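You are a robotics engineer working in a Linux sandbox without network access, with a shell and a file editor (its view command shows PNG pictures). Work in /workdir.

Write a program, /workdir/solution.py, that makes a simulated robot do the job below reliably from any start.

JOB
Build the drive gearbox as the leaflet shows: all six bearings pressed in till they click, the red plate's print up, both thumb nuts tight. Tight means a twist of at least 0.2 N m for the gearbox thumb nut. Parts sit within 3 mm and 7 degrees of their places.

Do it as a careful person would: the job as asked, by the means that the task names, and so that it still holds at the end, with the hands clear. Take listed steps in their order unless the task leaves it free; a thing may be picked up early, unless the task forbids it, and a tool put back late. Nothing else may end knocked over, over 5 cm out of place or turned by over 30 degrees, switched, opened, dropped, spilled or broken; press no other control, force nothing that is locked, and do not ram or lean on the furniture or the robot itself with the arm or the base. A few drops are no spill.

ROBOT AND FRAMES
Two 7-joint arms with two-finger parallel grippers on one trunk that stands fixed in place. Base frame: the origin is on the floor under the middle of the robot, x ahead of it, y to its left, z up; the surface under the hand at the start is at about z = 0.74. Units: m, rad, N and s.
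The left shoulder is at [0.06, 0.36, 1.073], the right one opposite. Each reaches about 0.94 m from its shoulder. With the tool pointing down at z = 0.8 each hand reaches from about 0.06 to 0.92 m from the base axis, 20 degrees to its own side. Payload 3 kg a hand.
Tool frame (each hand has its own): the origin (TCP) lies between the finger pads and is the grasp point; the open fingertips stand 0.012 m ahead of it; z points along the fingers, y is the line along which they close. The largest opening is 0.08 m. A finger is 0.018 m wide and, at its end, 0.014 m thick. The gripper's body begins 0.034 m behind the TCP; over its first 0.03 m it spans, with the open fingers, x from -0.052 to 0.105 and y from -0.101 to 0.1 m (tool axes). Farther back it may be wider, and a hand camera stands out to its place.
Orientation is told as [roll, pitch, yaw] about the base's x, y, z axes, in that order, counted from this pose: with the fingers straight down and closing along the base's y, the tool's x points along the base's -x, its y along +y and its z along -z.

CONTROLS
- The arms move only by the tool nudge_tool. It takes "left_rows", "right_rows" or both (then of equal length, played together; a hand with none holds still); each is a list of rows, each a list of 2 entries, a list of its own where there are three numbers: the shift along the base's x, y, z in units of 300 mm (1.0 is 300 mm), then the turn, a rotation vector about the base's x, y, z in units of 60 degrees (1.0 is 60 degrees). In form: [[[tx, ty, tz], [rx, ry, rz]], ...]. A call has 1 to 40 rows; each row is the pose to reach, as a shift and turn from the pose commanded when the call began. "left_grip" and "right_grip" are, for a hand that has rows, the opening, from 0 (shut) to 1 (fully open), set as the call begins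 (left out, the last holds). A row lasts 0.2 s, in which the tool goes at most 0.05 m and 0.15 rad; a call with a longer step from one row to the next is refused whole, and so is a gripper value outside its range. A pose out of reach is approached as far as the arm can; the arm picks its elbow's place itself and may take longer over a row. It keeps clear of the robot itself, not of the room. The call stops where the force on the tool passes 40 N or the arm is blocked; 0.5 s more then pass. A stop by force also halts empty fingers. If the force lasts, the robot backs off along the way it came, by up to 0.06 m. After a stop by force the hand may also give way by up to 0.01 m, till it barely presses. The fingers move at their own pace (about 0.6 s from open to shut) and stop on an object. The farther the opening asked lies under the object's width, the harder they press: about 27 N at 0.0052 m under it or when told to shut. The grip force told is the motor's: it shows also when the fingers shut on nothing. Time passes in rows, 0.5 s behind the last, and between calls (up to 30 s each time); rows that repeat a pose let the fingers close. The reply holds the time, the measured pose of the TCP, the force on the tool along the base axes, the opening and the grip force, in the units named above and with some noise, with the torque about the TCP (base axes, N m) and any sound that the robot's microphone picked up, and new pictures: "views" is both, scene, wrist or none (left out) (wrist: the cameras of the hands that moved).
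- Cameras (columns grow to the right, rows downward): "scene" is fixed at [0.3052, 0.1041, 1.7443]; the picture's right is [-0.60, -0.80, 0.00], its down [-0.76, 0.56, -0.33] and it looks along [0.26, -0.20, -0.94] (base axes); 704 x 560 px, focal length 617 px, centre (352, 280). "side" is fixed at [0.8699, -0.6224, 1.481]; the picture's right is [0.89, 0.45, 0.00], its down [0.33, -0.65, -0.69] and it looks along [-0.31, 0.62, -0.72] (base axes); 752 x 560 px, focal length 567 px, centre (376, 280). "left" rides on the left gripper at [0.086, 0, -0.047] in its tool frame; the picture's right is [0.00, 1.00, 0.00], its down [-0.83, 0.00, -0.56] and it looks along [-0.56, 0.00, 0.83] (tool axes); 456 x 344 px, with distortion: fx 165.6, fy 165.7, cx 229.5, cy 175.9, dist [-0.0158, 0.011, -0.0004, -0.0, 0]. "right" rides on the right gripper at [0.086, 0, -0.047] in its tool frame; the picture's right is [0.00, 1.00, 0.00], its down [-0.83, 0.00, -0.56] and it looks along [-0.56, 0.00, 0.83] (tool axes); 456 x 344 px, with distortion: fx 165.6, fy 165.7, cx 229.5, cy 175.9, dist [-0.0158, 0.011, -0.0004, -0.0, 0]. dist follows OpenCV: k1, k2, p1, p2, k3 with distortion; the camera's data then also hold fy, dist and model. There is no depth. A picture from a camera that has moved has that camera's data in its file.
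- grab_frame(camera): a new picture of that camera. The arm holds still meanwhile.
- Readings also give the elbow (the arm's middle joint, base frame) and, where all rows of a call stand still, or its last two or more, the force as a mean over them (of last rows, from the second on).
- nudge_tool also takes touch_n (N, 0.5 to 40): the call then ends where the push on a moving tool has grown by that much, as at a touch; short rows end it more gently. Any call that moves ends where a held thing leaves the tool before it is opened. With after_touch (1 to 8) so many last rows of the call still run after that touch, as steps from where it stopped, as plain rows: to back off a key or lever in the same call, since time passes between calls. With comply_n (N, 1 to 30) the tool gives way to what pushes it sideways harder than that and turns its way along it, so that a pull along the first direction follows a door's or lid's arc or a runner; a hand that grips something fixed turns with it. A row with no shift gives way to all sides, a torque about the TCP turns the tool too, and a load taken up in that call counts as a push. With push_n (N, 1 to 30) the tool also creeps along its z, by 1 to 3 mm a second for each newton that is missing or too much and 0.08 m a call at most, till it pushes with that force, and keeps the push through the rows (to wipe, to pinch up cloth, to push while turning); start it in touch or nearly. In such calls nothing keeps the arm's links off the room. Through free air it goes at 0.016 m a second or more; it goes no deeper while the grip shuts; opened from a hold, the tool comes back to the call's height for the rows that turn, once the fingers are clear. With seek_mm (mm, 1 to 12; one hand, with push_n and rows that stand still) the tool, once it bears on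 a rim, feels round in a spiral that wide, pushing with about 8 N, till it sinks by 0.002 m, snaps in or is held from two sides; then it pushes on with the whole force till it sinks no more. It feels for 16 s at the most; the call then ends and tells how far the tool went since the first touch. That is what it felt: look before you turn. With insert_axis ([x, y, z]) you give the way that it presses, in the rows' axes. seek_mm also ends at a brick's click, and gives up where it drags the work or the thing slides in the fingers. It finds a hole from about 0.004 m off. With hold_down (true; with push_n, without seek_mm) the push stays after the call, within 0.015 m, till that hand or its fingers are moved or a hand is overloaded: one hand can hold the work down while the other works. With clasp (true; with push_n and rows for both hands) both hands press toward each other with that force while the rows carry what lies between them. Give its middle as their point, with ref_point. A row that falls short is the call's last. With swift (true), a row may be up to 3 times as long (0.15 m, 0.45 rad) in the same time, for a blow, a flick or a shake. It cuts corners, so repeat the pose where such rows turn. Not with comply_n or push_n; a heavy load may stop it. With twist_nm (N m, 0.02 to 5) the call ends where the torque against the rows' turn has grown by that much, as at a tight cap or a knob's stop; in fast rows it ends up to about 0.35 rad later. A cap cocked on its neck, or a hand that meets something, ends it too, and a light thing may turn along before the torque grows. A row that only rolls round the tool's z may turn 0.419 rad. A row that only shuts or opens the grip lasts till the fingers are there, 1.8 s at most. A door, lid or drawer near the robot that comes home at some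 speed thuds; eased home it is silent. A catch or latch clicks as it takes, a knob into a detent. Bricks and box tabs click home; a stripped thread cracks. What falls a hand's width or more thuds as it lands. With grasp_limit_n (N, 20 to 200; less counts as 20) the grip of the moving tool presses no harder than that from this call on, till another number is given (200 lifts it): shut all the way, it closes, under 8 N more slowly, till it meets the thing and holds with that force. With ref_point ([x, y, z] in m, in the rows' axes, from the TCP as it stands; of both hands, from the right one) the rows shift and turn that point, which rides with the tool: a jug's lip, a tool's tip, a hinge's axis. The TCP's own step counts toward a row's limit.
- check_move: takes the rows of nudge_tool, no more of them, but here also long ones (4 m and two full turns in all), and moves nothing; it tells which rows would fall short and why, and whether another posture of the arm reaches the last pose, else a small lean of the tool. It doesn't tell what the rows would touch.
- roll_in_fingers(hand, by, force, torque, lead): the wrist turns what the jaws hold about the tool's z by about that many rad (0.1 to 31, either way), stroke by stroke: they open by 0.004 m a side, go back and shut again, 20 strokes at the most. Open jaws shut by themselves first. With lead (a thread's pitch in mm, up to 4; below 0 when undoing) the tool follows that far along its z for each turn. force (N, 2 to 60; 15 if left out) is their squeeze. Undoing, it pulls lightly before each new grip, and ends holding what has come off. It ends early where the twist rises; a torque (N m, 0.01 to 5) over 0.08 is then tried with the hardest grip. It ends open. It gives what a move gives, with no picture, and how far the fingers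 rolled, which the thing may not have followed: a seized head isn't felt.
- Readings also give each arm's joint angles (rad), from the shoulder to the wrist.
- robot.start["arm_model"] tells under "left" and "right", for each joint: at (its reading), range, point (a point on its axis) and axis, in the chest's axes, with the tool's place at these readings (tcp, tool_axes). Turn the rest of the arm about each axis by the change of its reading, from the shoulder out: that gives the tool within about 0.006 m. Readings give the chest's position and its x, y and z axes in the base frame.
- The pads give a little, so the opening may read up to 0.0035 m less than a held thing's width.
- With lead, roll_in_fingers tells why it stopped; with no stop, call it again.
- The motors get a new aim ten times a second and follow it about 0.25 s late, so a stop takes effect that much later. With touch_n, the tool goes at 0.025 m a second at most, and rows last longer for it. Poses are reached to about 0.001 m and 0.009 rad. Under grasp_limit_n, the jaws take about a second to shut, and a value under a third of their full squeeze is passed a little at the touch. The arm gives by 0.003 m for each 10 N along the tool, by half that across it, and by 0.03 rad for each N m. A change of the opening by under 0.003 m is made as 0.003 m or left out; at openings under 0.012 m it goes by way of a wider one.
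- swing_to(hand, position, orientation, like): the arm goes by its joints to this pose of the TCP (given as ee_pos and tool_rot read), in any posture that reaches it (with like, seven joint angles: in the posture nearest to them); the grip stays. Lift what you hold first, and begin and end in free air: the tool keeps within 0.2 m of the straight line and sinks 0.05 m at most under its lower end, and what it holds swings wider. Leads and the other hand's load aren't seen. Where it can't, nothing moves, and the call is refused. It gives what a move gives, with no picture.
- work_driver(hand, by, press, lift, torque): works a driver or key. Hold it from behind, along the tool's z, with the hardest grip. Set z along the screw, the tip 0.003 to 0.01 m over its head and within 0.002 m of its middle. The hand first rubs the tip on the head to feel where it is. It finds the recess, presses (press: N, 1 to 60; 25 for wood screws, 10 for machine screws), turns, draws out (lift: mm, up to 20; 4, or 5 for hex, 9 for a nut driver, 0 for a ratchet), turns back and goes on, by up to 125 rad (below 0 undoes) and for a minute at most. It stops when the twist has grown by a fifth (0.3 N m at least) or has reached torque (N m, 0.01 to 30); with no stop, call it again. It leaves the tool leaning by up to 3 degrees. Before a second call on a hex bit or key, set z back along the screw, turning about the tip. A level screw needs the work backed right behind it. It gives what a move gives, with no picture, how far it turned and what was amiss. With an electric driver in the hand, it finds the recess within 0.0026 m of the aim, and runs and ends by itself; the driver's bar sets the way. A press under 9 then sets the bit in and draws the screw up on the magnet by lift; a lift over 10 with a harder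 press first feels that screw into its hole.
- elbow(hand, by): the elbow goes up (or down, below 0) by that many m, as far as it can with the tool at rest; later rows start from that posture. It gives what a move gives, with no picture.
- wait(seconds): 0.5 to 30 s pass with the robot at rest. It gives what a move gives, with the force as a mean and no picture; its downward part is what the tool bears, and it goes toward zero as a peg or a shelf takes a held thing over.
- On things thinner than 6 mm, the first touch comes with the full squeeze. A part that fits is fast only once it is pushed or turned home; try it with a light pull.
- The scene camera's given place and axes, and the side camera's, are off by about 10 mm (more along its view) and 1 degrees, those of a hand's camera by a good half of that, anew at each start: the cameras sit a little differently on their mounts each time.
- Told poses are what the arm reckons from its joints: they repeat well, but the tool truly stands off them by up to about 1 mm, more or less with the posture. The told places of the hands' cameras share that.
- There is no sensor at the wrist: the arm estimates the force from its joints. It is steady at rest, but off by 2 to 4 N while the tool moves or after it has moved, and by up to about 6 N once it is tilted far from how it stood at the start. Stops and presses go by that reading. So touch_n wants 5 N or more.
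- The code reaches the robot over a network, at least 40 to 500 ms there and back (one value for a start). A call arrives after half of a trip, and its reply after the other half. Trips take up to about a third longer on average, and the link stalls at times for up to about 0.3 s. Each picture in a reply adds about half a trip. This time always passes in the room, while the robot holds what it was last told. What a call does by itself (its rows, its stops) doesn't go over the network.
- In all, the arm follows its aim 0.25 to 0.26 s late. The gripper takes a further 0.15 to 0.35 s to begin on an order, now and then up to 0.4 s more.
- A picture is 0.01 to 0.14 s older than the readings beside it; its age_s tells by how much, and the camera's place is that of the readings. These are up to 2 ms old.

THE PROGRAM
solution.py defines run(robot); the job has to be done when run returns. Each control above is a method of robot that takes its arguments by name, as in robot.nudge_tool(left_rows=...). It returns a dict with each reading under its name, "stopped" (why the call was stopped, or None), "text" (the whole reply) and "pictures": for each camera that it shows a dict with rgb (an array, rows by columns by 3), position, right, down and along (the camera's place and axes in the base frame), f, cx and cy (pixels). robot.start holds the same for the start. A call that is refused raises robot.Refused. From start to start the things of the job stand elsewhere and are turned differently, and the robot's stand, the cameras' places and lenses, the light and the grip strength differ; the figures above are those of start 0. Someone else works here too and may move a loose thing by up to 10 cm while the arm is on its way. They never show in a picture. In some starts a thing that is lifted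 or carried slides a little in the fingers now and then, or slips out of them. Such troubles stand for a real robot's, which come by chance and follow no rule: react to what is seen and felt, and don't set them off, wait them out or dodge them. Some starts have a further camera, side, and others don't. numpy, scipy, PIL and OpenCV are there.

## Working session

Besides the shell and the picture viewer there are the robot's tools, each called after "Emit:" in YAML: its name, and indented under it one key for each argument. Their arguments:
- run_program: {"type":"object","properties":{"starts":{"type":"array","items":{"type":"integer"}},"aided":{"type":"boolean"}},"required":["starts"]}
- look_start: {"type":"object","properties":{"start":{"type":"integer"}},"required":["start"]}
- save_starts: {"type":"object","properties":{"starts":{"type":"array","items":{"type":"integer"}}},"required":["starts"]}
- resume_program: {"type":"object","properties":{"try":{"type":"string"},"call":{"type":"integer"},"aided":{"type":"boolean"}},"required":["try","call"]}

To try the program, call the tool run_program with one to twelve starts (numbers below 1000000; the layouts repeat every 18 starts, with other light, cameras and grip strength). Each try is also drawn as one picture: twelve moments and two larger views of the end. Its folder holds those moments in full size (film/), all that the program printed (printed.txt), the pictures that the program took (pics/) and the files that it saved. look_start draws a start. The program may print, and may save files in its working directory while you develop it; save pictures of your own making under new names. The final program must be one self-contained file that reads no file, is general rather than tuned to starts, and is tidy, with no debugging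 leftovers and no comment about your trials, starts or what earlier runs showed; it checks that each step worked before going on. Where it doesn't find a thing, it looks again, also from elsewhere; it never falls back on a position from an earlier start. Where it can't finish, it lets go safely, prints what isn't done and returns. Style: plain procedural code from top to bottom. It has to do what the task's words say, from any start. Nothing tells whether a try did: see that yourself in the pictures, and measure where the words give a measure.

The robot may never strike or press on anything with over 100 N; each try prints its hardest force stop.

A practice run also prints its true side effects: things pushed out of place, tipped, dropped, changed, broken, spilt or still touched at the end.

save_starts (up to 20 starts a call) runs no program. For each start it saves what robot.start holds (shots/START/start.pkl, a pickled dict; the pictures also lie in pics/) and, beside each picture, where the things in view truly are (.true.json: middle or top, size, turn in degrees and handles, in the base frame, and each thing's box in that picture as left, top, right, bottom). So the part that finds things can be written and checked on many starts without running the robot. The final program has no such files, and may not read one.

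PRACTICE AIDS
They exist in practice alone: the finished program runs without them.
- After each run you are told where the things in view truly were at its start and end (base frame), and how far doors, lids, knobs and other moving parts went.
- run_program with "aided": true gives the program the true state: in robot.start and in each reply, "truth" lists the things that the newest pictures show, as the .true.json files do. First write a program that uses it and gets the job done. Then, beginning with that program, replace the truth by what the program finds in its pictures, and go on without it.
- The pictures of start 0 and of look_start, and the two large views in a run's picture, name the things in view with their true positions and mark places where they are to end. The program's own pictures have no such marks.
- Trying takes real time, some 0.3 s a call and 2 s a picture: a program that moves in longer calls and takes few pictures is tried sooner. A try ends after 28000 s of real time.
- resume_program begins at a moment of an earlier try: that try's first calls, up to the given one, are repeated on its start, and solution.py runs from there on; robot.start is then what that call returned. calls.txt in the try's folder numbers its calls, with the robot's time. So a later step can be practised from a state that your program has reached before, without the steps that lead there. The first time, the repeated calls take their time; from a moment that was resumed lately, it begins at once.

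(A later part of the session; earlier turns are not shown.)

```bash
cd /workdir && cat src/a_head.py src/b_vision.py src/c_motion.py
```

```text
"""Builds the drive gearbox of the leaflet with two arms, the scene camera and the hand cameras."""
from types import SimpleNamespace

import cv2
import numpy as np
from scipy import ndimage
from scipy.optimize import least_squares
from scipy.spatial import cKDTree
from scipy.spatial.transform import Rotation

MM = 0.001
TABLE = 0.74
RACK, STAND = 0.747, 0.754   # the heights at which the long shaft and the plate are laid out


# ---------------------------------------------------------------- the kit
# A shape is an array of upright rounded boxes, one a row: x, y, half length and half width of
# the straight sides, corner radius, bottom, top. A row without height is a line on a face.

def disc(radius, bottom, top=None, x=0.0, y=0.0):
    return [x, y, 0, 0, radius, bottom, bottom if top is None else top]


def shape(*rows):
    return np.array(rows, float).reshape(-1, 7) * MM


def ring_part(colour, radius, height, bore, width, hold=16.5):
    return SimpleNamespace(colour=colour, radius=radius * MM, height=height * MM, bore=bore * MM,
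                           width=width * MM, hold=hold * MM,
                           shape=shape(disc(radius, 0, height), disc(bore, height)))


def shaft_part(height, hold):
    return SimpleNamespace(colour='grey', radius=7.3 * MM, height=height * MM, bore=0.0,
                           width=12.7 * MM, hold=hold * MM,
                           shape=shape(disc(4.75, 0, 10.5), disc(6.8, 10.5, 36), disc(4.75, 36, height - 0.6),
                                       disc(4.2, height)))


# width: between the fingers; hold: height of the TCP over the part's foot when it is gripped
KIT = {
    'bearing': ring_part('grey', 15.7, 9, 4.85, 30.3, hold=17),
    'short shaft': shaft_part(48, hold=35),
    'long shaft': shaft_part(66, hold=40),
    'small black gear': ring_part('dark', 12.5, 12, 6.85, 23.3),
    'large black gear': ring_part('dark', 27.5, 12, 6.85, 54.3),
    'small bronze gear': ring_part('bronze', 15, 12, 6.85, 28.6),
    'large bronze gear': ring_part('bronze', 25, 12, 6.85, 49.2),
    'spacer': ring_part('light', 10.5, 13.5, 6.85, 19.6),
    'standoff': ring_part('blue', 7.8, 29.4, 3.15, 15.0, hold=28),
    'nut': ring_part('green', 12.6, 13, 3.15, 24.4, hold=17.5),
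}
KIT['bearing'].shape = shape(disc(14.25, 0, 7), disc(15.7, 7, 9), disc(11.7, 9), disc(9.2, 9), disc(4.85, 9))

# The frames of the base and of the plate lie in the middle hole, with x toward OUT.
SPOTS = {'IN': (-40.5, 0), 'MID': (0, 0), 'OUT': (40.5, 0), 'IN stud': (-75.8, -14), 'OUT stud': (82.2, 14)}
HOLES, STUDS = ('IN', 'MID', 'OUT'), ('IN stud', 'OUT stud')
KIT['base'] = SimpleNamespace(
    colour='dark', height=14 * MM,
    shape=shape([2.3, 0, 91, 30, 6, 6, 14], *[disc(14.35, 14, None, *SPOTS[s]) for s in HOLES],
                *[disc(2.6, 14, 63.3, *SPOTS[s]) for s in STUDS]))
KIT['plate'] = SimpleNamespace(
    colour='red', height=6 * MM, width=16.8 * MM, hold=13.9 * MM,
    shape=shape([3.2, 0, 88, 23, 6, 0, 6], *[disc(14.2, 6, None, *SPOTS[s]) for s in HOLES],
                *[disc(2.85, 6, None, *SPOTS[s]) for s in STUDS]))


def step(kind, spot, entry, release, seat):
    """Heights of the part's foot: where it first meets its place, is let go, and ends."""
    return SimpleNamespace(kind=kind, spot=spot, at=np.array([*SPOTS[spot], 0]) * MM,
                           entry=entry * MM, release=release * MM, seat=seat * MM)


LEAFLET = [
    *[step('bearing', spot, 14, 12, 7.5) for spot in HOLES],
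    step('short shaft', 'IN', 16.5, 6, 6),
    step('short shaft', 'MID', 16.5, 6, 6),
    step('long shaft', 'OUT', 16.5, 6, 6),
    step('small black gear', 'IN', 54, 16.5, 16.5),
    step('large black gear', 'MID', 54, 16.5, 16.5),
    step('spacer', 'OUT', 72, 29, 16.5),
    step('spacer', 'IN', 54, 28.5, 28.5),
    step('small bronze gear', 'MID', 54, 28.5, 28.5),
    step('large bronze gear', 'OUT', 72, 30, 30),
    *[step('standoff', spot, 63.3, 14, 14) for spot in STUDS],
    step('plate', 'MID', 63.3, 56, 43.4),
    step('bearing', 'IN', 54, 48, 43),
    step('bearing', 'MID', 54, 48, 43),
    step('bearing', 'OUT', 72, 48, 43),
    *[step('nut', spot, 63.3, 56.5, 49.4) for spot in STUDS],
]
SHOULDER = 42 * MM   # where the hexagon of a seated shaft ends


# ---------------------------------------------------------------- geometry
# A pose is x, y, z of the foot, and yaw.

def about_z(angle):
    return Rotation.from_euler('z', angle).as_matrix()


def wrapped(angle):
    return (angle + np.pi) % (2 * np.pi) - np.pi


def placed(points, pose):
    return np.asarray(points) @ about_z(pose[3]).T + pose[:3]


def outside(row, x, y):
    """How far x, y lie outside the footprint of one row of a shape."""
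    return np.hypot(np.maximum(abs(x - row[0]) - row[2], 0), np.maximum(abs(y - row[1]) - row[3], 0)) - row[4]


def rim(row):
    """Points round the footprint of one row of a shape, and their outward normals."""
    x, y, half_x, half_y, radius = row[:5]
    count = 4 * int(np.clip(radius / MM, 3, 12))
    angle = (np.arange(count) + 0.5) * 2 * np.pi / count
    normals = np.c_[np.cos(angle), np.sin(angle)]
    points = np.sign(normals) * [half_x, half_y] + radius * normals
    for normal in np.array([[1, 0], [-1, 0], [0, 1], [0, -1]]):
        along = abs(normal[::-1]) * [half_x, half_y]
        side = np.linspace(-along, along, int(along.sum() / MM)) + normal * [half_x + radius, half_y + radius]
        points, normals = np.vstack([points, side]), np.vstack([normals, np.tile(normal, (len(side), 1))])
    return points + [x, y], normals


def shifted(solids, by):
    return solids + [by[0], by[1], 0, 0, 0, by[2], by[2]]


def tops(solids):
    """Points all over the tops of the solids."""
    points = []
    for row in solids[solids[:, 6] > solids[:, 5]]:
        reach = row[2:4] + row[4]
        x, y = np.mgrid[-reach[0]:reach[0]:4 * MM, -reach[1]:reach[1]:4 * MM].reshape(2, -1) + row[:2, None]
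        xy = np.vstack([np.c_[x, y][outside(row, x, y) < 0], rim(row)[0]])
        points.append(np.c_[xy, np.full(len(xy), row[6])])
    return np.vstack(points)


def hidden(points, eye, solids):
    """Which points the solids hide from the eye."""
    result = np.zeros(len(points), bool)
    for row in solids[solids[:, 6] > solids[:, 5]]:
        low = np.maximum(points[:, 2] + 0.5 * MM, row[5])
        heights = np.linspace(low, row[6], 4 + int((row[6] - row[5]) / (2 * MM)))
        share = (heights - points[:, 2]) / (eye[2] - points[:, 2])
        x, y = (points[:, k] + share * (eye[k] - points[:, k]) for k in (0, 1))
        result |= (low < row[6]) & (outside(row, x, y) < -0.5 * MM).any(axis=0)
    return result


def contours(solids, eye):
    """Points on the edges of the solids that face the eye, and the edges' directions."""
    points, tangents = [], []
    for row in solids:
        xy, normals = rim(row)
        along = np.c_[-normals[:, 1], normals[:, 0], np.zeros(len(xy))]
        points.append(np.c_[xy, np.full(len(xy), row[6])])
        tangents.append(along)
        if row[6] == row[5]:
            continue
        facing = np.sum((eye[:2] - xy) * normals, axis=1) > 0
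        points.append(np.c_[xy, np.full(len(xy), row[5])][facing][::2])
        tangents.append(along[facing][::2])
        toward = eye[:2] - row[:2]
        if row[2] == 0 and np.hypot(*toward) > 2 * row[4]:
            heights = np.arange(row[5] + MM, row[6], 1.5 * MM)
            for side in (-1, 1):
                angle = np.arctan2(toward[1], toward[0]) + side * np.arccos(row[4] / np.hypot(*toward))
                foot = row[:2] + row[4] * np.array([np.cos(angle), np.sin(angle)])
                points.append(np.c_[np.tile(foot, (len(heights), 1)), heights])
                tangents.append(np.tile([0, 0, 1.0], (len(heights), 1)))
    return np.vstack(points), np.vstack(tangents)


# ---------------------------------------------------------------- seeing

def as_view(picture, error=np.zeros(6)):
    """A picture with its camera's pose, corrected by a shift and a turn in the camera's axes."""
    u, _, vt = np.linalg.svd(np.array([picture['right'], picture['down'], picture['along']], float).T)
    axes = u @ vt
    return SimpleNamespace(picture=picture, eye=np.array(picture['position']) + axes @ error[:3],
                           axes=axes @ Rotation.from_rotvec(error[3:]).as_matrix(), tones=None, edges=None)


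def project(view, points):
    picture = view.picture
    local = (np.asarray(points) - view.eye) @ view.axes
    depth = np.maximum(local[..., 2], MM)
    x, y = local[..., 0] / depth, local[..., 1] / depth
    k1, k2, p1, p2, k3 = picture.get('dist', (0, 0, 0, 0, 0))
    r2 = np.minimum(x * x + y * y, 4)
    radial = 1 + r2 * (k1 + r2 * (k2 + r2 * k3))
    x, y = (x * radial + 2 * p1 * x * y + p2 * (r2 + 2 * x * x),
            y * radial + 2 * p2 * x * y + p1 * (r2 + 2 * y * y))
    return np.stack([picture['f'] * x + picture['cx'], picture.get('fy', picture['f']) * y + picture['cy']], -1)


def in_picture(view, pixels, margin=2):
    rows, columns = view.picture['rgb'].shape[:2]
    return np.all((pixels >= margin) & (pixels <= [columns - 1 - margin, rows - 1 - margin]), axis=-1)


def sample(image, pixels, method=cv2.INTER_LINEAR):
    return cv2.remap(image, pixels.astype(np.float32), None, method, borderMode=cv2.BORDER_REPLICATE)


def ramp(value, start, end):
    return np.clip((value - start) / (end - start), 0, 1)


def tones(view):
    """Log brightness, blueness and greenness of each pixel, less those of the table's wood."""
    if view.tones is None:
        log = np.log(cv2.GaussianBlur(view.picture['rgb'].astype(np.float32), (0, 0), 0.7) + 8)
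        red, green, blue = log[..., 0], log[..., 1], log[..., 2]
        image = np.dstack([log.mean(axis=2), blue - red, green - (red + blue) / 2])
        some = image[::3, ::3].reshape(-1, 3)
        wood = np.array([0, -0.62, 0.1])
        for spread in (0.3, 0.15, 0.1):
            near = np.hypot(some[:, 1] - wood[1], 3 * (some[:, 2] - wood[2])) < spread
            wood = np.median(some[near], axis=0) if near.any() else wood
        view.tones = (image - wood).astype(np.float32)
    return view.tones


def top_view(view, middle, half, z, step):
    """The level plane at height z round `middle`, as maps of each colour; rows run along x."""
    x, y = (middle[k] + step * np.arange(-round(half[k] / step), round(half[k] / step) + 1) for k in (0, 1))
    pixels = project(view, np.stack(np.broadcast_arrays(x[:, None], y[None, :], z), -1))
    seen = in_picture(view, pixels)
    bright, blue, green = np.moveaxis(sample(tones(view), pixels), 2, 0)
    wood = seen & (abs(blue) < 0.1) & (abs(green) < 0.05)
    bright = bright - (np.median(bright[wood]) if wood.mean() > 0.1 else 0)
    maps = {'green': ramp(green, 0.15, 0.3) * ramp(blue, 0, 0.2),
            'red': ramp(green, -0.16, -0.28) * ramp(blue, -0.05, -0.2),
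            'bronze': ramp(blue, -0.08, -0.2) * ramp(green, 0.04, 0.1)}
    maps['blue'] = ramp(blue, 0.58, 0.8) * (1 - maps['green'])
    coloured = np.max(list(maps.values()), axis=0)
    maps['grey'] = ramp(blue, 0.08, 0.3) * (1 - coloured)
    maps['dark'] = np.maximum(maps['grey'] * ramp(bright, -0.1, -0.35), ramp(bright, -0.7, -1.0) * (1 - coloured))
    maps['light'] = maps['grey'] * ramp(bright, -0.6, -0.3)
    maps['thing'] = np.max([coloured, maps['grey'], maps['dark']], axis=0)
    maps = {name: (image * seen).astype(np.float32) for name, image in maps.items()}
    return dict(maps, bright=bright.astype(np.float32), warmth=-blue, seen=seen, x=x, y=y)


def mean_over(image, mask):
    return cv2.filter2D(image, -1, (mask / mask.sum()).astype(np.float32), borderType=cv2.BORDER_REPLICATE)


def match_part(view, kind, middle, half, foot, step=MM):
    """How well an upright part of this kind fits at each place within `half` of `middle`."""
    part = KIT[kind]
    top = foot + part.height
    circles = []
    for row in part.shape[part.shape[:, 6] > part.shape[:, 5]]:
        for z in np.linspace(row[5], row[6], 8):
            scale = (view.eye[2] - top) / (view.eye[2] - foot - z)
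            circles.append([*((np.array(middle[:2]) - view.eye[:2]) * (scale - 1)), row[4] * scale])
    circles = np.array(circles)
    margin = int((np.abs(circles[:, :2]).max() + part.radius + 6 * MM) / step) + 1
    x, y = np.mgrid[-margin:margin + 1, -margin:margin + 1] * step
    radius = np.hypot(x, y)
    off_body = np.min([np.hypot(x - c[0], y - c[1]) - c[2] for c in circles], axis=0)
    maps = top_view(view, middle, [half + margin * step] * 2, top, step)
    if 'shaft' in kind:
        shoulder = circles[15]
        off_shoulder = np.hypot(x - shoulder[0], y - shoulder[1]) - shoulder[2]
        off_journal = np.min([np.hypot(x - c[0], y - c[1]) - c[2] for c in circles[16:]], axis=0)
        around = (off_body > 1.5 * MM) & (np.minimum(off_shoulder, off_journal) < 5 * MM)
        score = (0.6 * mean_over(maps['grey'], radius < 4 * MM)
                 + 0.4 * mean_over(maps['grey'], (off_shoulder < 0) & (off_journal > 0))
                 - mean_over(maps['thing'], around))
    else:
        face = (radius > part.bore + 0.5 * MM) & (radius < part.radius - MM)
        score = (mean_over(maps[part.colour], face)
                 - mean_over(maps['thing'], (off_body > 2 * MM) & (off_body < 5 * MM)))
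        score -= 0.3 * (1 - mean_over(maps[part.colour], face & (radius > part.radius - 3 * MM)))
        if part.colour in ('grey', 'dark'):
            rings = (abs(radius - 7 * MM) < MM) | (abs(radius - 13.7 * MM) < MM)
            seal = mean_over(maps['bright'], rings) - mean_over(maps['bright'], abs(radius - 10.4 * MM) < MM)
            score *= ramp(seal, -0.05, 0.15) if kind == 'bearing' else 1
    inner = slice(margin, -margin)
    return score[inner, inner], maps['x'][inner], maps['y'][inner]


def edges(view):
    """Edge strength across each of eight directions, as eight pictures one under the other."""
    if view.edges is None:
        rgb = cv2.GaussianBlur(view.picture['rgb'].astype(np.float32), (0, 0), 0.6) + 8
        colour = cv2.GaussianBlur(rgb, (0, 0), 1.5)
        colour /= np.linalg.norm(colour, axis=2, keepdims=True)
        level = cv2.GaussianBlur(np.linalg.norm(rgb, axis=2), (0, 0), 6)[..., None]
        slopes = []
        for dx, dy in ((1, 0), (0, 1)):
            slope = cv2.Sobel(rgb, -1, dx, dy, scale=1 / 8) / level
            slopes.append(3 * slope - 2 * colour * np.sum(slope * colour, axis=2, keepdims=True))
        xx, xy, yy = (np.sum(slopes[i] * slopes[j], axis=2) for i, j in ((0, 0), (0, 1), (1, 1)))
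        layers = []
        for angle in np.arange(8) * np.pi / 8:
            c, s = float(np.cos(angle)), float(np.sin(angle))
            strength = np.sqrt(np.maximum(c * c * xx + 2 * c * s * xy + s * s * yy, 0))
            layers.append(strength / (strength + 0.12))
        view.edges = np.vstack(layers)
    return view.edges


def align(view, solids, pose, spread, others=shape(), wanted=None):
    """Moves the pose by up to `spread` till the edges of the solids lie on those of the picture.

    `others` are solids in the same frame that only hide; `wanted` picks among pixels. Returns
    the pose and how much stronger the edges are on the contours than just beside them.
    """
    pose, spread = np.array(pose, float), np.array(spread, float)
    rows = view.picture['rgb'].shape[0]
    free = np.flatnonzero(spread)
    for coarse in (True, False):
        eye = (view.eye - pose[:3]) @ about_z(pose[3])
        points, tangents = contours(solids, eye)
        pixels = project(view, placed(points, pose))
        keep = in_picture(view, pixels, 6) & ~hidden(points, eye, np.vstack([solids, others]))
        keep &= wanted(pixels) if wanted else True
        if keep.sum() < 12:
            return pose, 0.0
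        points, tangents, pixels = points[keep], tangents[keep], pixels[keep]
        along = project(view, placed(points + 1e-4 * tangents, pose)) - pixels
        across = np.arctan2(along[:, 0], -along[:, 1])
        layer = np.c_[np.zeros(len(points)), np.round(across * 8 / np.pi) % 8 * rows]
        rates = np.array([(project(view, placed(points, pose + 1e-5 * np.eye(4)[k])) - pixels) / 1e-5 for k in free])
        pixel_step = 1 / np.percentile(np.linalg.norm(rates, axis=2), 90, axis=1)
        move = np.zeros(len(free))
        for step, counts in ([(1.0, np.minimum(np.ceil(spread[free] / pixel_step), 14))] if coarse else
                             [(size, [2] * len(free)) for size in (0.6, 0.25, 0.1)]):
            ranges = [np.arange(-n, n + 1) * step * size for n, size in zip(counts, pixel_step)]
            tries = move + np.stack(np.meshgrid(*ranges), -1).reshape(-1, len(free))
            method = cv2.INTER_LINEAR if coarse else cv2.INTER_CUBIC
            scores = [sample(edges(view), np.clip(pixels + np.tensordot(some, rates, 1), 0, [1e4, rows - 1]) + layer,
                             method).mean(axis=1) for some in np.array_split(tries, 1 + len(tries) // 2000)]
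            move = tries[np.concatenate(scores).argmax()]
        pose[free] += move
    offsets = np.array([0, -3, 3])[:, None, None] * np.c_[np.cos(across), np.sin(across)]
    on, *beside = sample(edges(view), pixels + np.tensordot(move, rates, 1) + offsets + layer).mean(axis=1)
    return pose, float(on - np.mean(beside))


def find_part(view, kind, guess, within, wanted=None):
    """The pose of an upright part of this kind near the guess, and its score."""
    score, x, y = match_part(view, kind, guess, within, guess[2])
    i, j = np.unravel_index(score.argmax(), score.shape)
    pose, _ = align(view, KIT[kind].shape, [x[i], y[j], guess[2], 0], [1.5 * MM, 1.5 * MM, 0, 0], wanted=wanted)
    return pose, float(score[i, j])


def find_slab(view, kind, guess, within, colours=(), wanted=None):
    """The pose of the base or the plate near the guess, and its score."""
    slab, step = KIT[kind], 2.5 * MM
    outline, margin = slab.shape[0], int(0.115 / step)
    maps = top_view(view, guess, [within + margin * step] * 2, guess[2] + slab.height, step)
    image = np.max([maps[colour] for colour in (slab.colour, *colours)], axis=0)
    x, y = np.mgrid[-margin:margin + 1, -margin:margin + 1] * step
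    best, middle, yaw = -np.inf, None, None
    for angle in np.radians(np.arange(0, 180, 3)):
        u, v = x * np.cos(angle) + y * np.sin(angle), y * np.cos(angle) - x * np.sin(angle)
        off = outside(outline, u + outline[0], v)
        face = (off < -2 * MM) & ((abs(u) > 60 * MM) | (abs(v) > 16 * MM))
        score = mean_over(image, face) - mean_over(image, (off > 4 * MM) & (off < 11 * MM))
        score = score[margin:-margin, margin:-margin]
        i, j = np.unravel_index(score.argmax(), score.shape)
        if score[i, j] > best:
            best, middle, yaw = float(score[i, j]), [maps['x'][i + margin], maps['y'][j + margin], guess[2]], angle
    fits = [align(view, slab.shape, [*placed([-outline[0], 0, 0], [*middle, turn]), turn],
                  [7 * MM, 7 * MM, 0, 0.06], wanted=wanted) for turn in (yaw, yaw - np.pi)]
    return max(fits, key=lambda fit: fit[1])[0], best


# ---------------------------------------------------------------- moving
# A tool pose is x, y, z, yaw (not wrapped), pitch and roll. A positive pitch lifts the camera.

SIDES = {'left': 1, 'right': -1}
FAST, CARRY, NEAR, SLOW = 0.24, 0.16, 0.04, 0.0075   # m/s
TIPS = 12.4 * MM              # from the TCP to the fingertips
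WRIST_TURN = (-3.2, 1.6)      # the part of the last joint's range in which the arm keeps its posture


class Setback(Exception):
    """Something went otherwise than planned, and the step has to be begun anew."""


def tool(position, yaw, pitch=0.0):
    return np.array([*position[:3], yaw, pitch, 0.0])


def at_height(pose, z):
    return np.array([*pose[:2], z, *pose[3:]])


def turn_of(pose):
    return Rotation.from_euler('xyz', pose[:2:-1])


def tool_axes(pose):
    return turn_of(pose).as_matrix() * [-1, 1, -1]


def shoulder_of(hand):
    return np.array([0.06, 0.36 * SIDES[hand], 1.073])


def yaws_at(hand, position, count=19):
    """The yaws that the hand can take at this place, from the least to the greatest."""
    x, y = position[:2] - shoulder_of(hand)[:2]
    return np.sort(np.arctan2(y, x) + SIDES[hand] * np.linspace(*WRIST_TURN, count))


def spare_reach(hand, pose):
    """How much farther the arm could stretch at this pose; below zero it is out of reach."""
    axis = tool_axes(pose)[:, 2]
    flange = pose[:3] - 0.207 * axis - shoulder_of(hand)
    along = flange @ axis
    stretch = np.hypot(along, np.linalg.norm(flange - along * axis) - 0.088)
    return min(0.712 - stretch, SIDES[hand] * pose[1] + 0.34)


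def clearance(points, pose, opening):
    """The least distance from the hand to the points, which are the tops of things."""
    jaw = opening / 2 / MM
    boxes = np.array([  # least and greatest x, least and greatest |y|, front z, in the tool's axes
        [-9, 9, jaw, jaw + 14.5, 12.4], [-10, 10, jaw, jaw + 17, -4], [-10, 10, jaw, jaw + 21, -10],
        [-11, 11, jaw, jaw + 27, -19], [-20, 20, -101, 101, -30.5], [-52, 105, -23, 23, -45],
        [-33, 33, -101, 101, -45], [-60, 60, -60, 60, -100]])[:, :, None] * MM
    near = points[np.hypot(*(points[:, :2] - pose[:2]).T) < 0.17]
    x, y, z = ((near - pose[:3]) @ tool_axes(pose)).T
    gaps = np.array([np.maximum(boxes[:, 0] - x, x - boxes[:, 1]),
                     np.maximum(boxes[:, 2] - abs(y), abs(y) - boxes[:, 3]), z - boxes[:, 4]])
    return (np.linalg.norm(np.maximum(gaps, 0), axis=0) + np.minimum(gaps.max(axis=0), 0)).min(initial=0.1)


def note(job, reply):
    job.read.update(reply)
    job.heard += str(reply.get('heard', ''))


def where(job, hand):
    """The measured pose of the tool."""
    roll, pitch, yaw = job.read[hand + '_tool_rot']
    near = job.aim[hand][3]
    return np.array([*job.read[hand + '_ee_pos'], near + wrapped(yaw - near), pitch, roll])


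def move(job, hand, *legs, opening=None, turn_rate=0.7, rest=0, **options):
    """Takes the tool along legs of (pose, speed). Returns whether a touch or a twist ended it."""
    poses = [job.aim[hand]]
    for goal, speed in legs:
        change = goal - poses[-1]
        seconds = max(np.linalg.norm(change[:3]) / speed, np.linalg.norm(change[3:]) / turn_rate)
        poses += list(np.linspace(poses[-1], goal, 2 + int(seconds / 0.2))[1:])
    poses = poses[1:] + poses[-1:] * max(rest, not legs)
    if opening is not None:
        options[hand + '_grip'] = min(opening / 0.08, 1)
    for first in range(0, len(poses), 40):
        start, some = job.aim[hand], poses[first:first + 40]
        rows = [[((pose - start)[:3] / 0.3).tolist(),
                 ((turn_of(pose) * turn_of(start).inv()).as_rotvec() / (np.pi / 3)).tolist()] for pose in some]
        reply = job.robot.nudge_tool(**{hand + '_rows': rows}, **options)
        note(job, reply)
        short = 'out of reach' in reply['text'] and np.linalg.norm(where(job, hand)[:3] - some[-1][:3]) > 8 * MM
        if not reply['stopped'] and not short:
            job.aim[hand] = some[-1]
            continue
        job.aim[hand] = (start + some[-1]) / 2
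        job.aim[hand] = where(job, hand)
        if short or 'left the tool' in reply['stopped'] or not {'touch_n', 'twist_nm'} & set(options):
            raise Setback(reply['stopped'] or 'the arm fell short')
        return True
    return False


def settle(job, hand, goal, speed=NEAR):
    """Goes to a pose and takes out what the joints' friction leaves."""
    move(job, hand, (goal, speed), rest=1)
    for _ in range(3):
        error = goal - where(job, hand)
        if np.hypot(*error[:2]) < 0.3 * MM:
            return
        move(job, hand, (job.aim[hand] + error * [0.8, 0.8, 0.5, 0.8, 0, 0], NEAR))


def feel_down(job, hand, z):
    """Sinks slowly to z or till something bears the tool; returns the height that it reached."""
    move(job, hand, (at_height(job.aim[hand], z), SLOW), touch_n=7)
    return where(job, hand)[2]


def set_fingers(job, hand, opening):
    """Opens or shuts the fingers, and returns the width at which they stand."""
    move(job, hand, opening=opening, rest=3)
    return job.read[hand + '_grip_width']


def park(job):
    """Takes the hand that is at work out of the way and out of the scene camera's view."""
    hand = job.busy
    if hand:
        here = job.aim[hand]
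        if here[2] < 0.97:
            move(job, hand, (at_height(here, max(here[2], 0.85)), CARRY / 2), (at_height(here, 0.98), FAST))
        rest = tool([0.3, 0.53 * SIDES[hand], 1.0], 0)
        try:
            note(job, job.robot.swing_to(hand=hand, position=rest[:3].tolist(), orientation=[0, 0, 0],
                                         like=[-0.6, -0.6, 0, 2.6, 0, 1.1, -0.6]))
            job.aim[hand] = rest
            job.aim[hand] = where(job, hand)
        except job.robot.Refused:
            move(job, hand, (rest, FAST))
        job.busy = None


def travel(job, hand, goal, opening=None):
    """Goes to a pose over everything that stands between, and no higher than that takes."""
    if job.busy != hand:
        park(job)
    job.busy = hand
    points, start = obstacles(job), job.aim[hand]
    width = max(opening or 0, job.read[hand + '_grip_width'])
    count = 2 + int(max(np.linalg.norm((goal - start)[:2]) / 0.02, abs(goal[3] - start[3]) / 0.2))
    path = np.linspace(start, goal, count)
    tree = cKDTree(points[:, :2])
    for pose in path:
        pose[2] = min(pose[2], goal[2]) if job.held else pose[2]
        if job.held:
            under = placed(job.held.points, held_pose(job, pose))
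            around = sum(tree.query_ball_point(under[::3, :2], 15 * MM), [])
            pose[2] += max(points[around, 2].max(initial=TABLE + 6 * MM) + 12 * MM - held_pose(job, pose)[2], 0)
        while clearance(points, pose, width) < 9 * MM:
            pose[2] += 4 * MM
    heights = ndimage.maximum_filter1d(path[:, 2], 3) if job.held else path[:, 2]
    peak = heights.argmax()
    path[:, 2] = np.r_[np.maximum.accumulate(heights[:peak]), np.maximum.accumulate(heights[peak:][::-1])[::-1]]
    speed = CARRY if job.held else FAST
    legs = [(path[0], speed / 2)] if path[0, 2] > start[2] + MM else []
    corners = np.r_[abs(np.diff(path[:, 2], 2)) > 0.1 * MM, True]
    legs += [(pose, speed) for pose in path[1:][corners]] + [(goal, speed / 2)]
    move(job, hand, *legs, opening=opening)


def hand_view(job, hand):
    """What the hand's camera sees now, with a test for the pixels that the fingers leave free."""
    view = as_view(job.robot.grab_frame(camera=hand)['pictures'][hand], job.errors[hand])
    here = where(job, hand)
    fingers = project(view, here[:3] + tool_axes(here) @ [9 * MM, 0, TIPS])[1]
    view.free = lambda pixels: pixels[:, 1] < fingers - 4
    return view


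def held_pose(job, pose):
    """The pose of the held part when the tool is at this pose."""
    return np.r_[placed(job.held.offset[:3], pose), pose[3] + job.held.offset[3]]


def tool_for(offset, pose, pitch):
    """The tool's pose that puts a part, which lies at this offset from the TCP, at this pose."""
    yaw = pose[3] - offset[3]
    return tool(pose[:3] - about_z(yaw) @ offset[:3], yaw, pitch)
```

```bash
cd /workdir && cat src/d_survey.py src/e_plan.py
```

```text
# ---------------------------------------------------------------- finding the things

WORK_MIDDLE, WORK_HALF = (0.62, 0.02), (0.36, 0.52)
CELL = 2.5 * MM


def built_solids(job, kinds=KIT):
    """The base and those of its parts that are of these kinds, in the base's frame."""
    return np.vstack([KIT['base'].shape] + [shifted(KIT[done.kind].shape, done.at + [0, 0, done.seat])
                                            for done in job.done if done.kind in kinds])


def obstacles(job, without=None):
    """Points on the tops of all that stands on the table."""
    base = [*job.base[:2], TABLE, job.base[3]]
    loose = [placed(tops(KIT[part.kind].shape), part.pose) for part in job.parts if part is not without]
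    return np.vstack([job.clutter, placed(tops(built_solids(job)), base), *loose])


def lacking(job, kind):
    """How many parts of this kind are still needed and not in sight or in the hand."""
    have = job.parts + ([job.held] if job.held else [])
    return sum(s.kind == kind for s in LEAFLET[len(job.done):]) - sum(part.kind == kind for part in have)


def scan(view, kinds, middle, half):
    """The places in a picture that look like upright parts of these kinds."""
    found, tile = [], max(0.025, 0.08 * (view.eye[2] - TABLE))
    for x in middle[0] + np.arange(tile - half[0], half[0], 2 * tile):
        for y in middle[1] + np.arange(tile - half[1], half[1], 2 * tile):
            for kind in kinds:
                foot = RACK if kind == 'long shaft' else TABLE
                score, xs, ys = match_part(view, kind, (x, y), tile + 3 * MM, foot, 1.25 * MM)
                peaks = (score == cv2.dilate(score, np.ones((11, 11)))) & (score > 0.2)
                found += [SimpleNamespace(kind=kind, pose=np.array([xs[i], ys[j], foot, 0]), score=score[i, j])
                          for i, j in np.argwhere(peaks[1:-1, 1:-1]) + 1]
    return found


def covers(kind, pose, points, margin):
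    """Which points lie over or near the footprint of a thing."""
    x, y, _ = ((np.asarray(points) - pose[:3]) @ about_z(pose[3])).T
    return np.min([outside(row, x, y) for row in KIT[kind].shape], axis=0) < margin


def adopt(job, candidates):
    """Takes the likeliest candidates for the parts that are lacking."""
    for part in sorted(candidates, key=lambda part: -part.score):
        place, radius = part.pose[:3], KIT[part.kind].radius
        taken = any(covers(other.kind, other.pose, place, radius - 3 * MM) for other in job.parts)
        mistaken = any(kind == part.kind and np.hypot(*(place - pose[:3])[:2]) < 0.012 for kind, pose in job.mistakes)
        if lacking(job, part.kind) and not (taken or mistaken or covers('base', job.base, place, radius - 3 * MM)):
            job.parts.append(part)


def large_things(maps):
    """Masks of what is larger than any small part, and of the wooden rack."""
    labels, _ = ndimage.label(maps['thing'] > 0.4)
    spans = [max(side.stop - side.start for side in box) for box in ndimage.find_objects(labels)]
    large = np.array([0, *spans])[labels] * CELL > 0.07
    warmth = np.where(maps['thing'] > 0.2, 0, maps['warmth'])
    warmth = ndimage.median_filter(warmth, (7, 5)) - np.maximum(ndimage.median_filter(warmth, (1, 61)), 0)
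    rack = ndimage.binary_opening((warmth > 0.06) & maps['seen'] & ~large & (maps['bronze'] < 0.5), np.ones((5, 7)))
    return large, ndimage.binary_opening(ndimage.binary_closing(rack, np.ones((13, 1))), np.ones((25, 3)))


def cell_of(cells, points):
    index = np.round((np.asarray(points)[..., :2] - cells[0, 0, :2]) / CELL).astype(int)
    return tuple(np.moveaxis(np.clip(index, 0, np.array(cells.shape[:2]) - 1), -1, 0))


def find_clutter(job, view, cells, large, rack, unseen):
    """Points on the tops of the things that are not part of the kit."""
    stand = np.zeros(large.shape, bool)
    for thing in [SimpleNamespace(kind='base', pose=job.base), *job.parts]:
        seen_at = cells + (view.eye - cells) * min(KIT[thing.kind].height, 0.03) / (view.eye[2] - TABLE)
        margin = {'base': 0.022, 'plate': 0.012}.get(thing.kind, 0.004)
        own = covers(thing.kind, thing.pose, seen_at.reshape(-1, 3), margin).reshape(large.shape)
        large = large & ~own
        stand |= own & (thing.kind == 'plate' and thing.pose[2] > TABLE + 7 * MM)
    large = ndimage.binary_closing(large, np.ones((3, 3))) | large
    off_table = large & (cells[..., 0] < 0.34)
    sheet = large & ~off_table & ndimage.maximum_filter(ndimage.uniform_filter(1.0 * (large | unseen), 55) > 0.9, 75)
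    box = ndimage.binary_erosion(large, iterations=7)
    low = np.select([off_table, box, sheet, large, rack, stand, unseen], [0, 0.052, 0.02, 0.012, 0.029, 0.013, 0], -1)

    # The largest things are taken to lean back from their near edge, as the leaflet does.
    run = np.zeros(large.shape)
    for row in range(1, len(run)):
        run[row] = (ndimage.maximum_filter1d(run[row - 1], 3) + CELL) * sheet[row]
    rays = view.eye - cells[sheet]
    high = cells[sheet] + rays * (1.73 * run[sheet] / (rays[:, 2] - 1.73 * rays[:, 0]))[:, None] + [0, 0, 0.012]
    flat = (cells + low[..., None] * [0, 0, 1])[::2, ::2][low[::2, ::2] >= 0]
    return np.vstack([flat, high[sheet[cell_of(cells, high)] & (high[:, 2] < 0.95)][::3]])


def read_scene(job):
    """Finds the base, the loose parts and all else that stands in the way in the scene picture."""
    view = as_view(job.scene, job.errors['scene'])
    plated = any(done.kind == 'plate' for done in job.done)
    base, _ = find_slab(view, 'base', [0.55, -0.04, TABLE], 0.33, ('red',) * plated)
    if job.base is None or np.hypot(*(base - job.base)[:2]) > 0.01 or abs(np.sin(base[3] - job.base[3])) > 0.1:
        job.base, job.base_known = base, False
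    job.parts = []
    if lacking(job, 'plate'):
        plate, score = find_slab(view, 'plate', [0.62, -0.04, STAND], 0.3)
        job.parts += [SimpleNamespace(kind='plate', pose=plate, score=score)] * (score > 0.5)

    maps = top_view(view, np.add(WORK_MIDDLE, (0.05, 0)), np.add(WORK_HALF, (0.12, 0.1)), TABLE, CELL)
    cells = np.stack(np.broadcast_arrays(maps['x'][:, None], maps['y'], TABLE), -1)
    large, rack = large_things(maps)
    beside_large, beside_rack = ndimage.binary_dilation(large, iterations=4), ndimage.binary_dilation(rack, iterations=9)
    candidates = scan(view, [kind for kind in KIT if kind != 'plate' and lacking(job, kind)], WORK_MIDDLE, WORK_HALF)
    for part in candidates:
        cell = cell_of(cells, part.pose)
        part.score -= 0.3 * (beside_large[cell] and part.score < 0.8)
        part.score -= 0.25 * {'short shaft': rack[cell], 'long shaft': not beside_rack[cell]}.get(part.kind, 0)
    adopt(job, candidates)
    job.clutter = find_clutter(job, view, cells, large, rack, ~maps['seen'])


def survey(job):
    park(job)
    job.scene = job.robot.grab_frame(camera='scene')['pictures']['scene']
    read_scene(job)


def camera_error(sightings, point, spread):
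    """The camera's error and the point's x, y that best explain the (picture, pixel) sightings."""
    def misses(guess):
        seen = [project(as_view(picture, guess[:6]), [*guess[6:], point[2]]) - pixel for picture, pixel in sightings]
        return np.r_[np.concatenate(seen) / 0.15, guess[:6] / spread]
    fit = least_squares(misses, np.r_[np.zeros(6), point[:2]], x_scale=0.01)
    return fit.x[:6], np.array([*fit.x[6:], point[2]]), abs(fit.fun[:-6]).max() * 0.15


def calibrate(job, hand):
    """Learns how the hand's camera sits, by looking at one bearing from several sides."""
    def awkwardness(part):
        pose = tool([*part.pose[:2], 0.83], 0)
        others = obstacles(job, part)
        distance = np.hypot(*(others[:, :2] - pose[:2]).T)
        return (max(0.08 - spare_reach(hand, pose), 0) * 100 + (distance[others[:, 2] > 0.82].min(initial=1) < 0.19) * 5
                + max(0.04 - distance.min(), 0) * 100 + (part.kind != 'bearing') * 2 - 5 * part.score
                - spare_reach(hand, pose))

    part = min((part for part in job.parts if part.kind in ('bearing', 'spacer', 'nut')), key=awkwardness)
    lift = np.array([0, 0, KIT[part.kind].height])
    spread = np.array([0.006, 0.006, 0.012, 0.012, 0.012, 0.012])
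    top, sightings, middle = part.pose[:3] + lift, [], part.pose[:3]
    yaws = yaws_at(hand, top, 25)[::-SIDES[hand]]
    job.errors[hand] = np.zeros(6)
    for turn, ahead, aside, z in ((5, 0, 0, 0.92), (4, 0.04, 0, 0.83), (8, 0, 0.07, 0.83), (8, 0, -0.07, 0.83),
                                  (8, 0, 0, 0.83), (15, 0, 0, 0.83), (21, 0, 0, 0.83)):
        travel(job, hand, tool(placed([ahead, aside, 0], [*top[:2], z, yaws[turn]]), yaws[turn]), opening=0.06)
        view = hand_view(job, hand)
        pose, score = find_part(view, part.kind, top - lift, 0.012 if sightings else 0.03)
        if score < 0.5:
            raise Setback(f'no {part.kind} where the scene camera saw one')
        sightings.append((view.picture, project(view, pose[:3] + lift)))
        job.errors[hand], top, worst = camera_error(sightings, top, spread)
    if worst > 0.9:
        raise Setback(f"the views of the {hand} hand's camera disagree")
    job.landmarks.append((project(as_view(job.scene, job.errors['scene']), middle + lift), top))
    job.calibrated.add(hand)


def fit_base(job, view, spread=7 * MM):
    """Measures the base anew in a hand's picture; returns whether it was there."""
    hiding = built_solids(job)
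    if job.held:
        pose = held_pose(job, where(job, job.busy))
        inside = (pose[:3] - job.base[:3]) @ about_z(job.base[3])
        hiding = np.vstack([hiding, shifted(KIT[job.held.kind].shape, inside)])
    hiding = hiding + [0, 0, 0, 0, 0.4 * MM, 0, 0]
    crisp = built_solids(job, ('bearing', 'plate'))
    pose, _ = align(view, crisp, [*job.base[:2], TABLE, job.base[3]], [spread, spread, 0, spread / 0.15], hiding, view.free)
    pose, contrast = align(view, crisp, pose, [1.5 * MM, 1.5 * MM, 2 * MM, 0.01], hiding, view.free)
    if contrast > 0.1:
        job.base = pose
    return contrast > 0.1


def find_base(job):
    """Looks at the whole base from near by, to learn its place and which end is which."""
    hand = max(job.calibrated, key=lambda hand: spare_reach(hand, tool(job.base, 0)) + 0.1 * (hand == job.busy))
    yaw = min(yaws_at(hand, job.base), key=lambda yaw: abs(np.cos(yaw - job.base[3])) + 0.1 * abs(yaw))
    travel(job, hand, tool(placed([0.02, 0, 0.13], [*job.base[:3], yaw]), yaw))
    view = hand_view(job, hand)
    plated = any(done.kind == 'plate' for done in job.done)
    pose, score = find_slab(view, 'base', [*job.base[:2], TABLE], 0.03, ('red',) * plated, view.free)
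    if job.done:
        pose[3] = job.base[3] + wrapped(2 * (pose[3] - job.base[3])) / 2
    job.base = pose
    job.base_known = score > 0.4 and fit_base(job, view)
    if not job.base_known:
        raise Setback('no base where the scene camera saw it')


def get_bearings(job):
    """Calibrates the hands' cameras, and corrects the scene camera by what they measure."""
    for hand in SIDES:
        if hand not in job.calibrated:
            calibrate(job, hand)
    scene, rough = as_view(job.scene, job.errors['scene']), job.base
    find_base(job)
    ends = np.array([[-0.0877, 0, 0.014], [0.0923, 0, 0.014]])
    seen = project(scene, placed(ends[::1 if np.cos(rough[3] - job.base[3]) > 0 else -1], rough))
    pixels, points = map(np.array, zip(*job.landmarks, *zip(seen, placed(ends, job.base))))
    job.errors['scene'] = least_squares(
        lambda error: np.r_[(project(as_view(job.scene, error), points) - pixels).ravel(), error / 0.015],
        np.zeros(6), x_scale=0.01, loss='soft_l1').x
    read_scene(job)


# ---------------------------------------------------------------- choosing a grasp
# A grasp has a part, a hand, the tool's pose, and the part's offset from the TCP.

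def crowding(room):
    """What it costs to have so little room round the hand."""
    return (max(14 * MM - room, 0) / (5 * MM)) ** 2


def grasps(job, part, hand, pitches=(0.0,)):
    """The ways in which the hand can take the part, each with its cost."""
    kit, points = KIT[part.kind], obstacles(job, part)
    yaws = yaws_at(hand, part.pose)
    if part.kind == 'plate':
        across = part.pose[3] + np.pi / 2 + np.pi * np.arange(-3, 3)
        yaws = across[(across > yaws[0]) & (across < yaws[-1])]
    for pitch in pitches:
        slant = abs(np.sin(pitch))
        rise = max(kit.hold - 12 * MM * slant, TABLE - part.pose[2] + TIPS * np.cos(pitch) + 9 * MM * slant + 1.5 * MM)
        for yaw in yaws:
            offset = np.array([-7.5 * MM * np.sin(pitch), 0, -rise, part.pose[3] - yaw])
            if part.kind == 'plate':
                offset[:2] += (about_z(offset[3]) @ [-SPOTS['IN'][0] / 2 * MM, 0, 0])[:2]
            pose = tool_for(offset, part.pose, pitch)
            spare = spare_reach(hand, pose)
            if spare < 0:
                continue
            lowest = pose[2] + min(45 * MM * np.cos(pitch) + x * MM * np.sin(pitch) for x in (-52, 105))
            above = points[points[:, 2] > max(part.pose[2], pose[2] - TIPS - 4 * MM)]
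            room = min(clearance(above, pose, kit.width + 10 * MM), lowest - TABLE)
            if room > -4 * MM:
                turn = abs(yaw - job.aim[hand][3])
                cost = crowding(room) + 0.15 * turn + 4 * abs(pitch) + 40 * max(0.025 - spare, 0) + (hand != job.busy)
                yield SimpleNamespace(part=part, hand=hand, pose=pose, offset=offset, cost=cost)


def spot_of(job, step, height):
    """The pose of the step's part when its foot is at this height over its place."""
    return np.r_[placed(step.at, job.base)[:2], TABLE + height, job.base[3]]


def is_hexagonal(kind):
    return 'gear' in kind or kind == 'spacer'


def approaches(job, step, hand):
    """The yaws at which the hand can put the step's part in its place, each with its cost."""
    kit, points = KIT[step.kind], obstacles(job)
    target = spot_of(job, step, step.release + kit.hold)
    if step.kind == 'plate':
        target[:2] = placed([SPOTS['IN'][0] / 2 * MM, 0, 0], job.base)[:2]
    spare = spare_reach(hand, tool(target, 0))
    least, greatest = yaws_at(hand, target, 2)
    points = points[points[:, 2] > target[2] - TIPS]
    for yaw in job.base[3] + np.radians(np.arange(-540, 540, 15)):
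        if spare < 0 or not least < yaw < greatest:
            continue
        room = clearance(points, tool(target, yaw), kit.width + 9 * MM)
        camera = placed([-0.086, 0, 0], tool(target, yaw))
        cost = crowding(room) + 10 * np.hypot(*(camera - job.base[:3])[:2]) + 60 * max(0.03 - spare, 0)
        if room > -2 * MM:
            yield yaw, cost


def choose(job, step):
    """The best grasp from which the step's part can go straight to its place, or None."""
    options = []
    for hand in job.calibrated:
        ways = list(approaches(job, step, hand))
        for part in [part for part in job.parts if part.kind == step.kind and ways]:
            for grasp in grasps(job, part, hand):
                for yaw, cost in ways:
                    if step.kind != 'plate' or np.cos(yaw + grasp.offset[3] - job.base[3]) > 0.999:
                        options.append((grasp.cost + cost + 0.1 * abs(yaw - grasp.pose[3]), grasp, yaw))
    return min(options, key=lambda option: option[0])[1:] if options else None


def choose_fetch(job, step):
    """A grasp, leaning if need be, and a free place on the table from which the step is easy."""
    pitches = np.radians([0, -6, -11, -16, -20, 12, 18, 24, 30, 36])
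    options = [grasp for part in job.parts if part.kind == step.kind
               for hand in job.calibrated for grasp in grasps(job, part, hand, pitches)]
    finishers = [hand for hand in job.calibrated if any(approaches(job, step, hand))]
    if not options or not finishers:
        raise Setback(f'no hand can bring the {step.kind} to its place')
    grasp = min(options, key=lambda grasp: grasp.cost)
    return grasp, free_place(job, grasp, finishers)


def free_place(job, grasp, finishers):
    """Where to lay the grasp's part down: in the open, and in easy reach of one of the finishers."""
    points = obstacles(job, grasp.part)
    tree, outline = cKDTree(points[:, :2]), tops(KIT[grasp.part.kind].shape)[::5]
    options = []
    for x, y in np.mgrid[0.36:0.75:0.02, -0.28:0.32:0.02].reshape(2, -1).T:
        spare = max(spare_reach(hand, tool([x, y, 0.76], 0)) for hand in finishers)
        if spare < 0.04 or tree.query([x, y])[0] < 0.04:
            continue
        for yaw in yaws_at(grasp.hand, np.array([x, y]), 9):
            place = np.array([x, y, TABLE, yaw + grasp.offset[3]])
            pose = tool_for(grasp.offset, place, grasp.pose[4])
            gap = tree.query(placed(outline, place)[:, :2])[0].min()
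            if spare_reach(grasp.hand, pose) > 0.02 and gap > 0.015:
                cost = (crowding(clearance(points, pose, KIT[grasp.part.kind].width + 10 * MM))
                        + 60 * max(0.05 - gap, 0) + 3 * np.hypot(*(place - grasp.part.pose)[:2])
                        + 0.2 * abs(yaw - grasp.pose[3]))
                options.append((cost, place))
    if not options:
        raise Setback('no free place on the table')
    return min(options, key=lambda option: option[0])[1]
```

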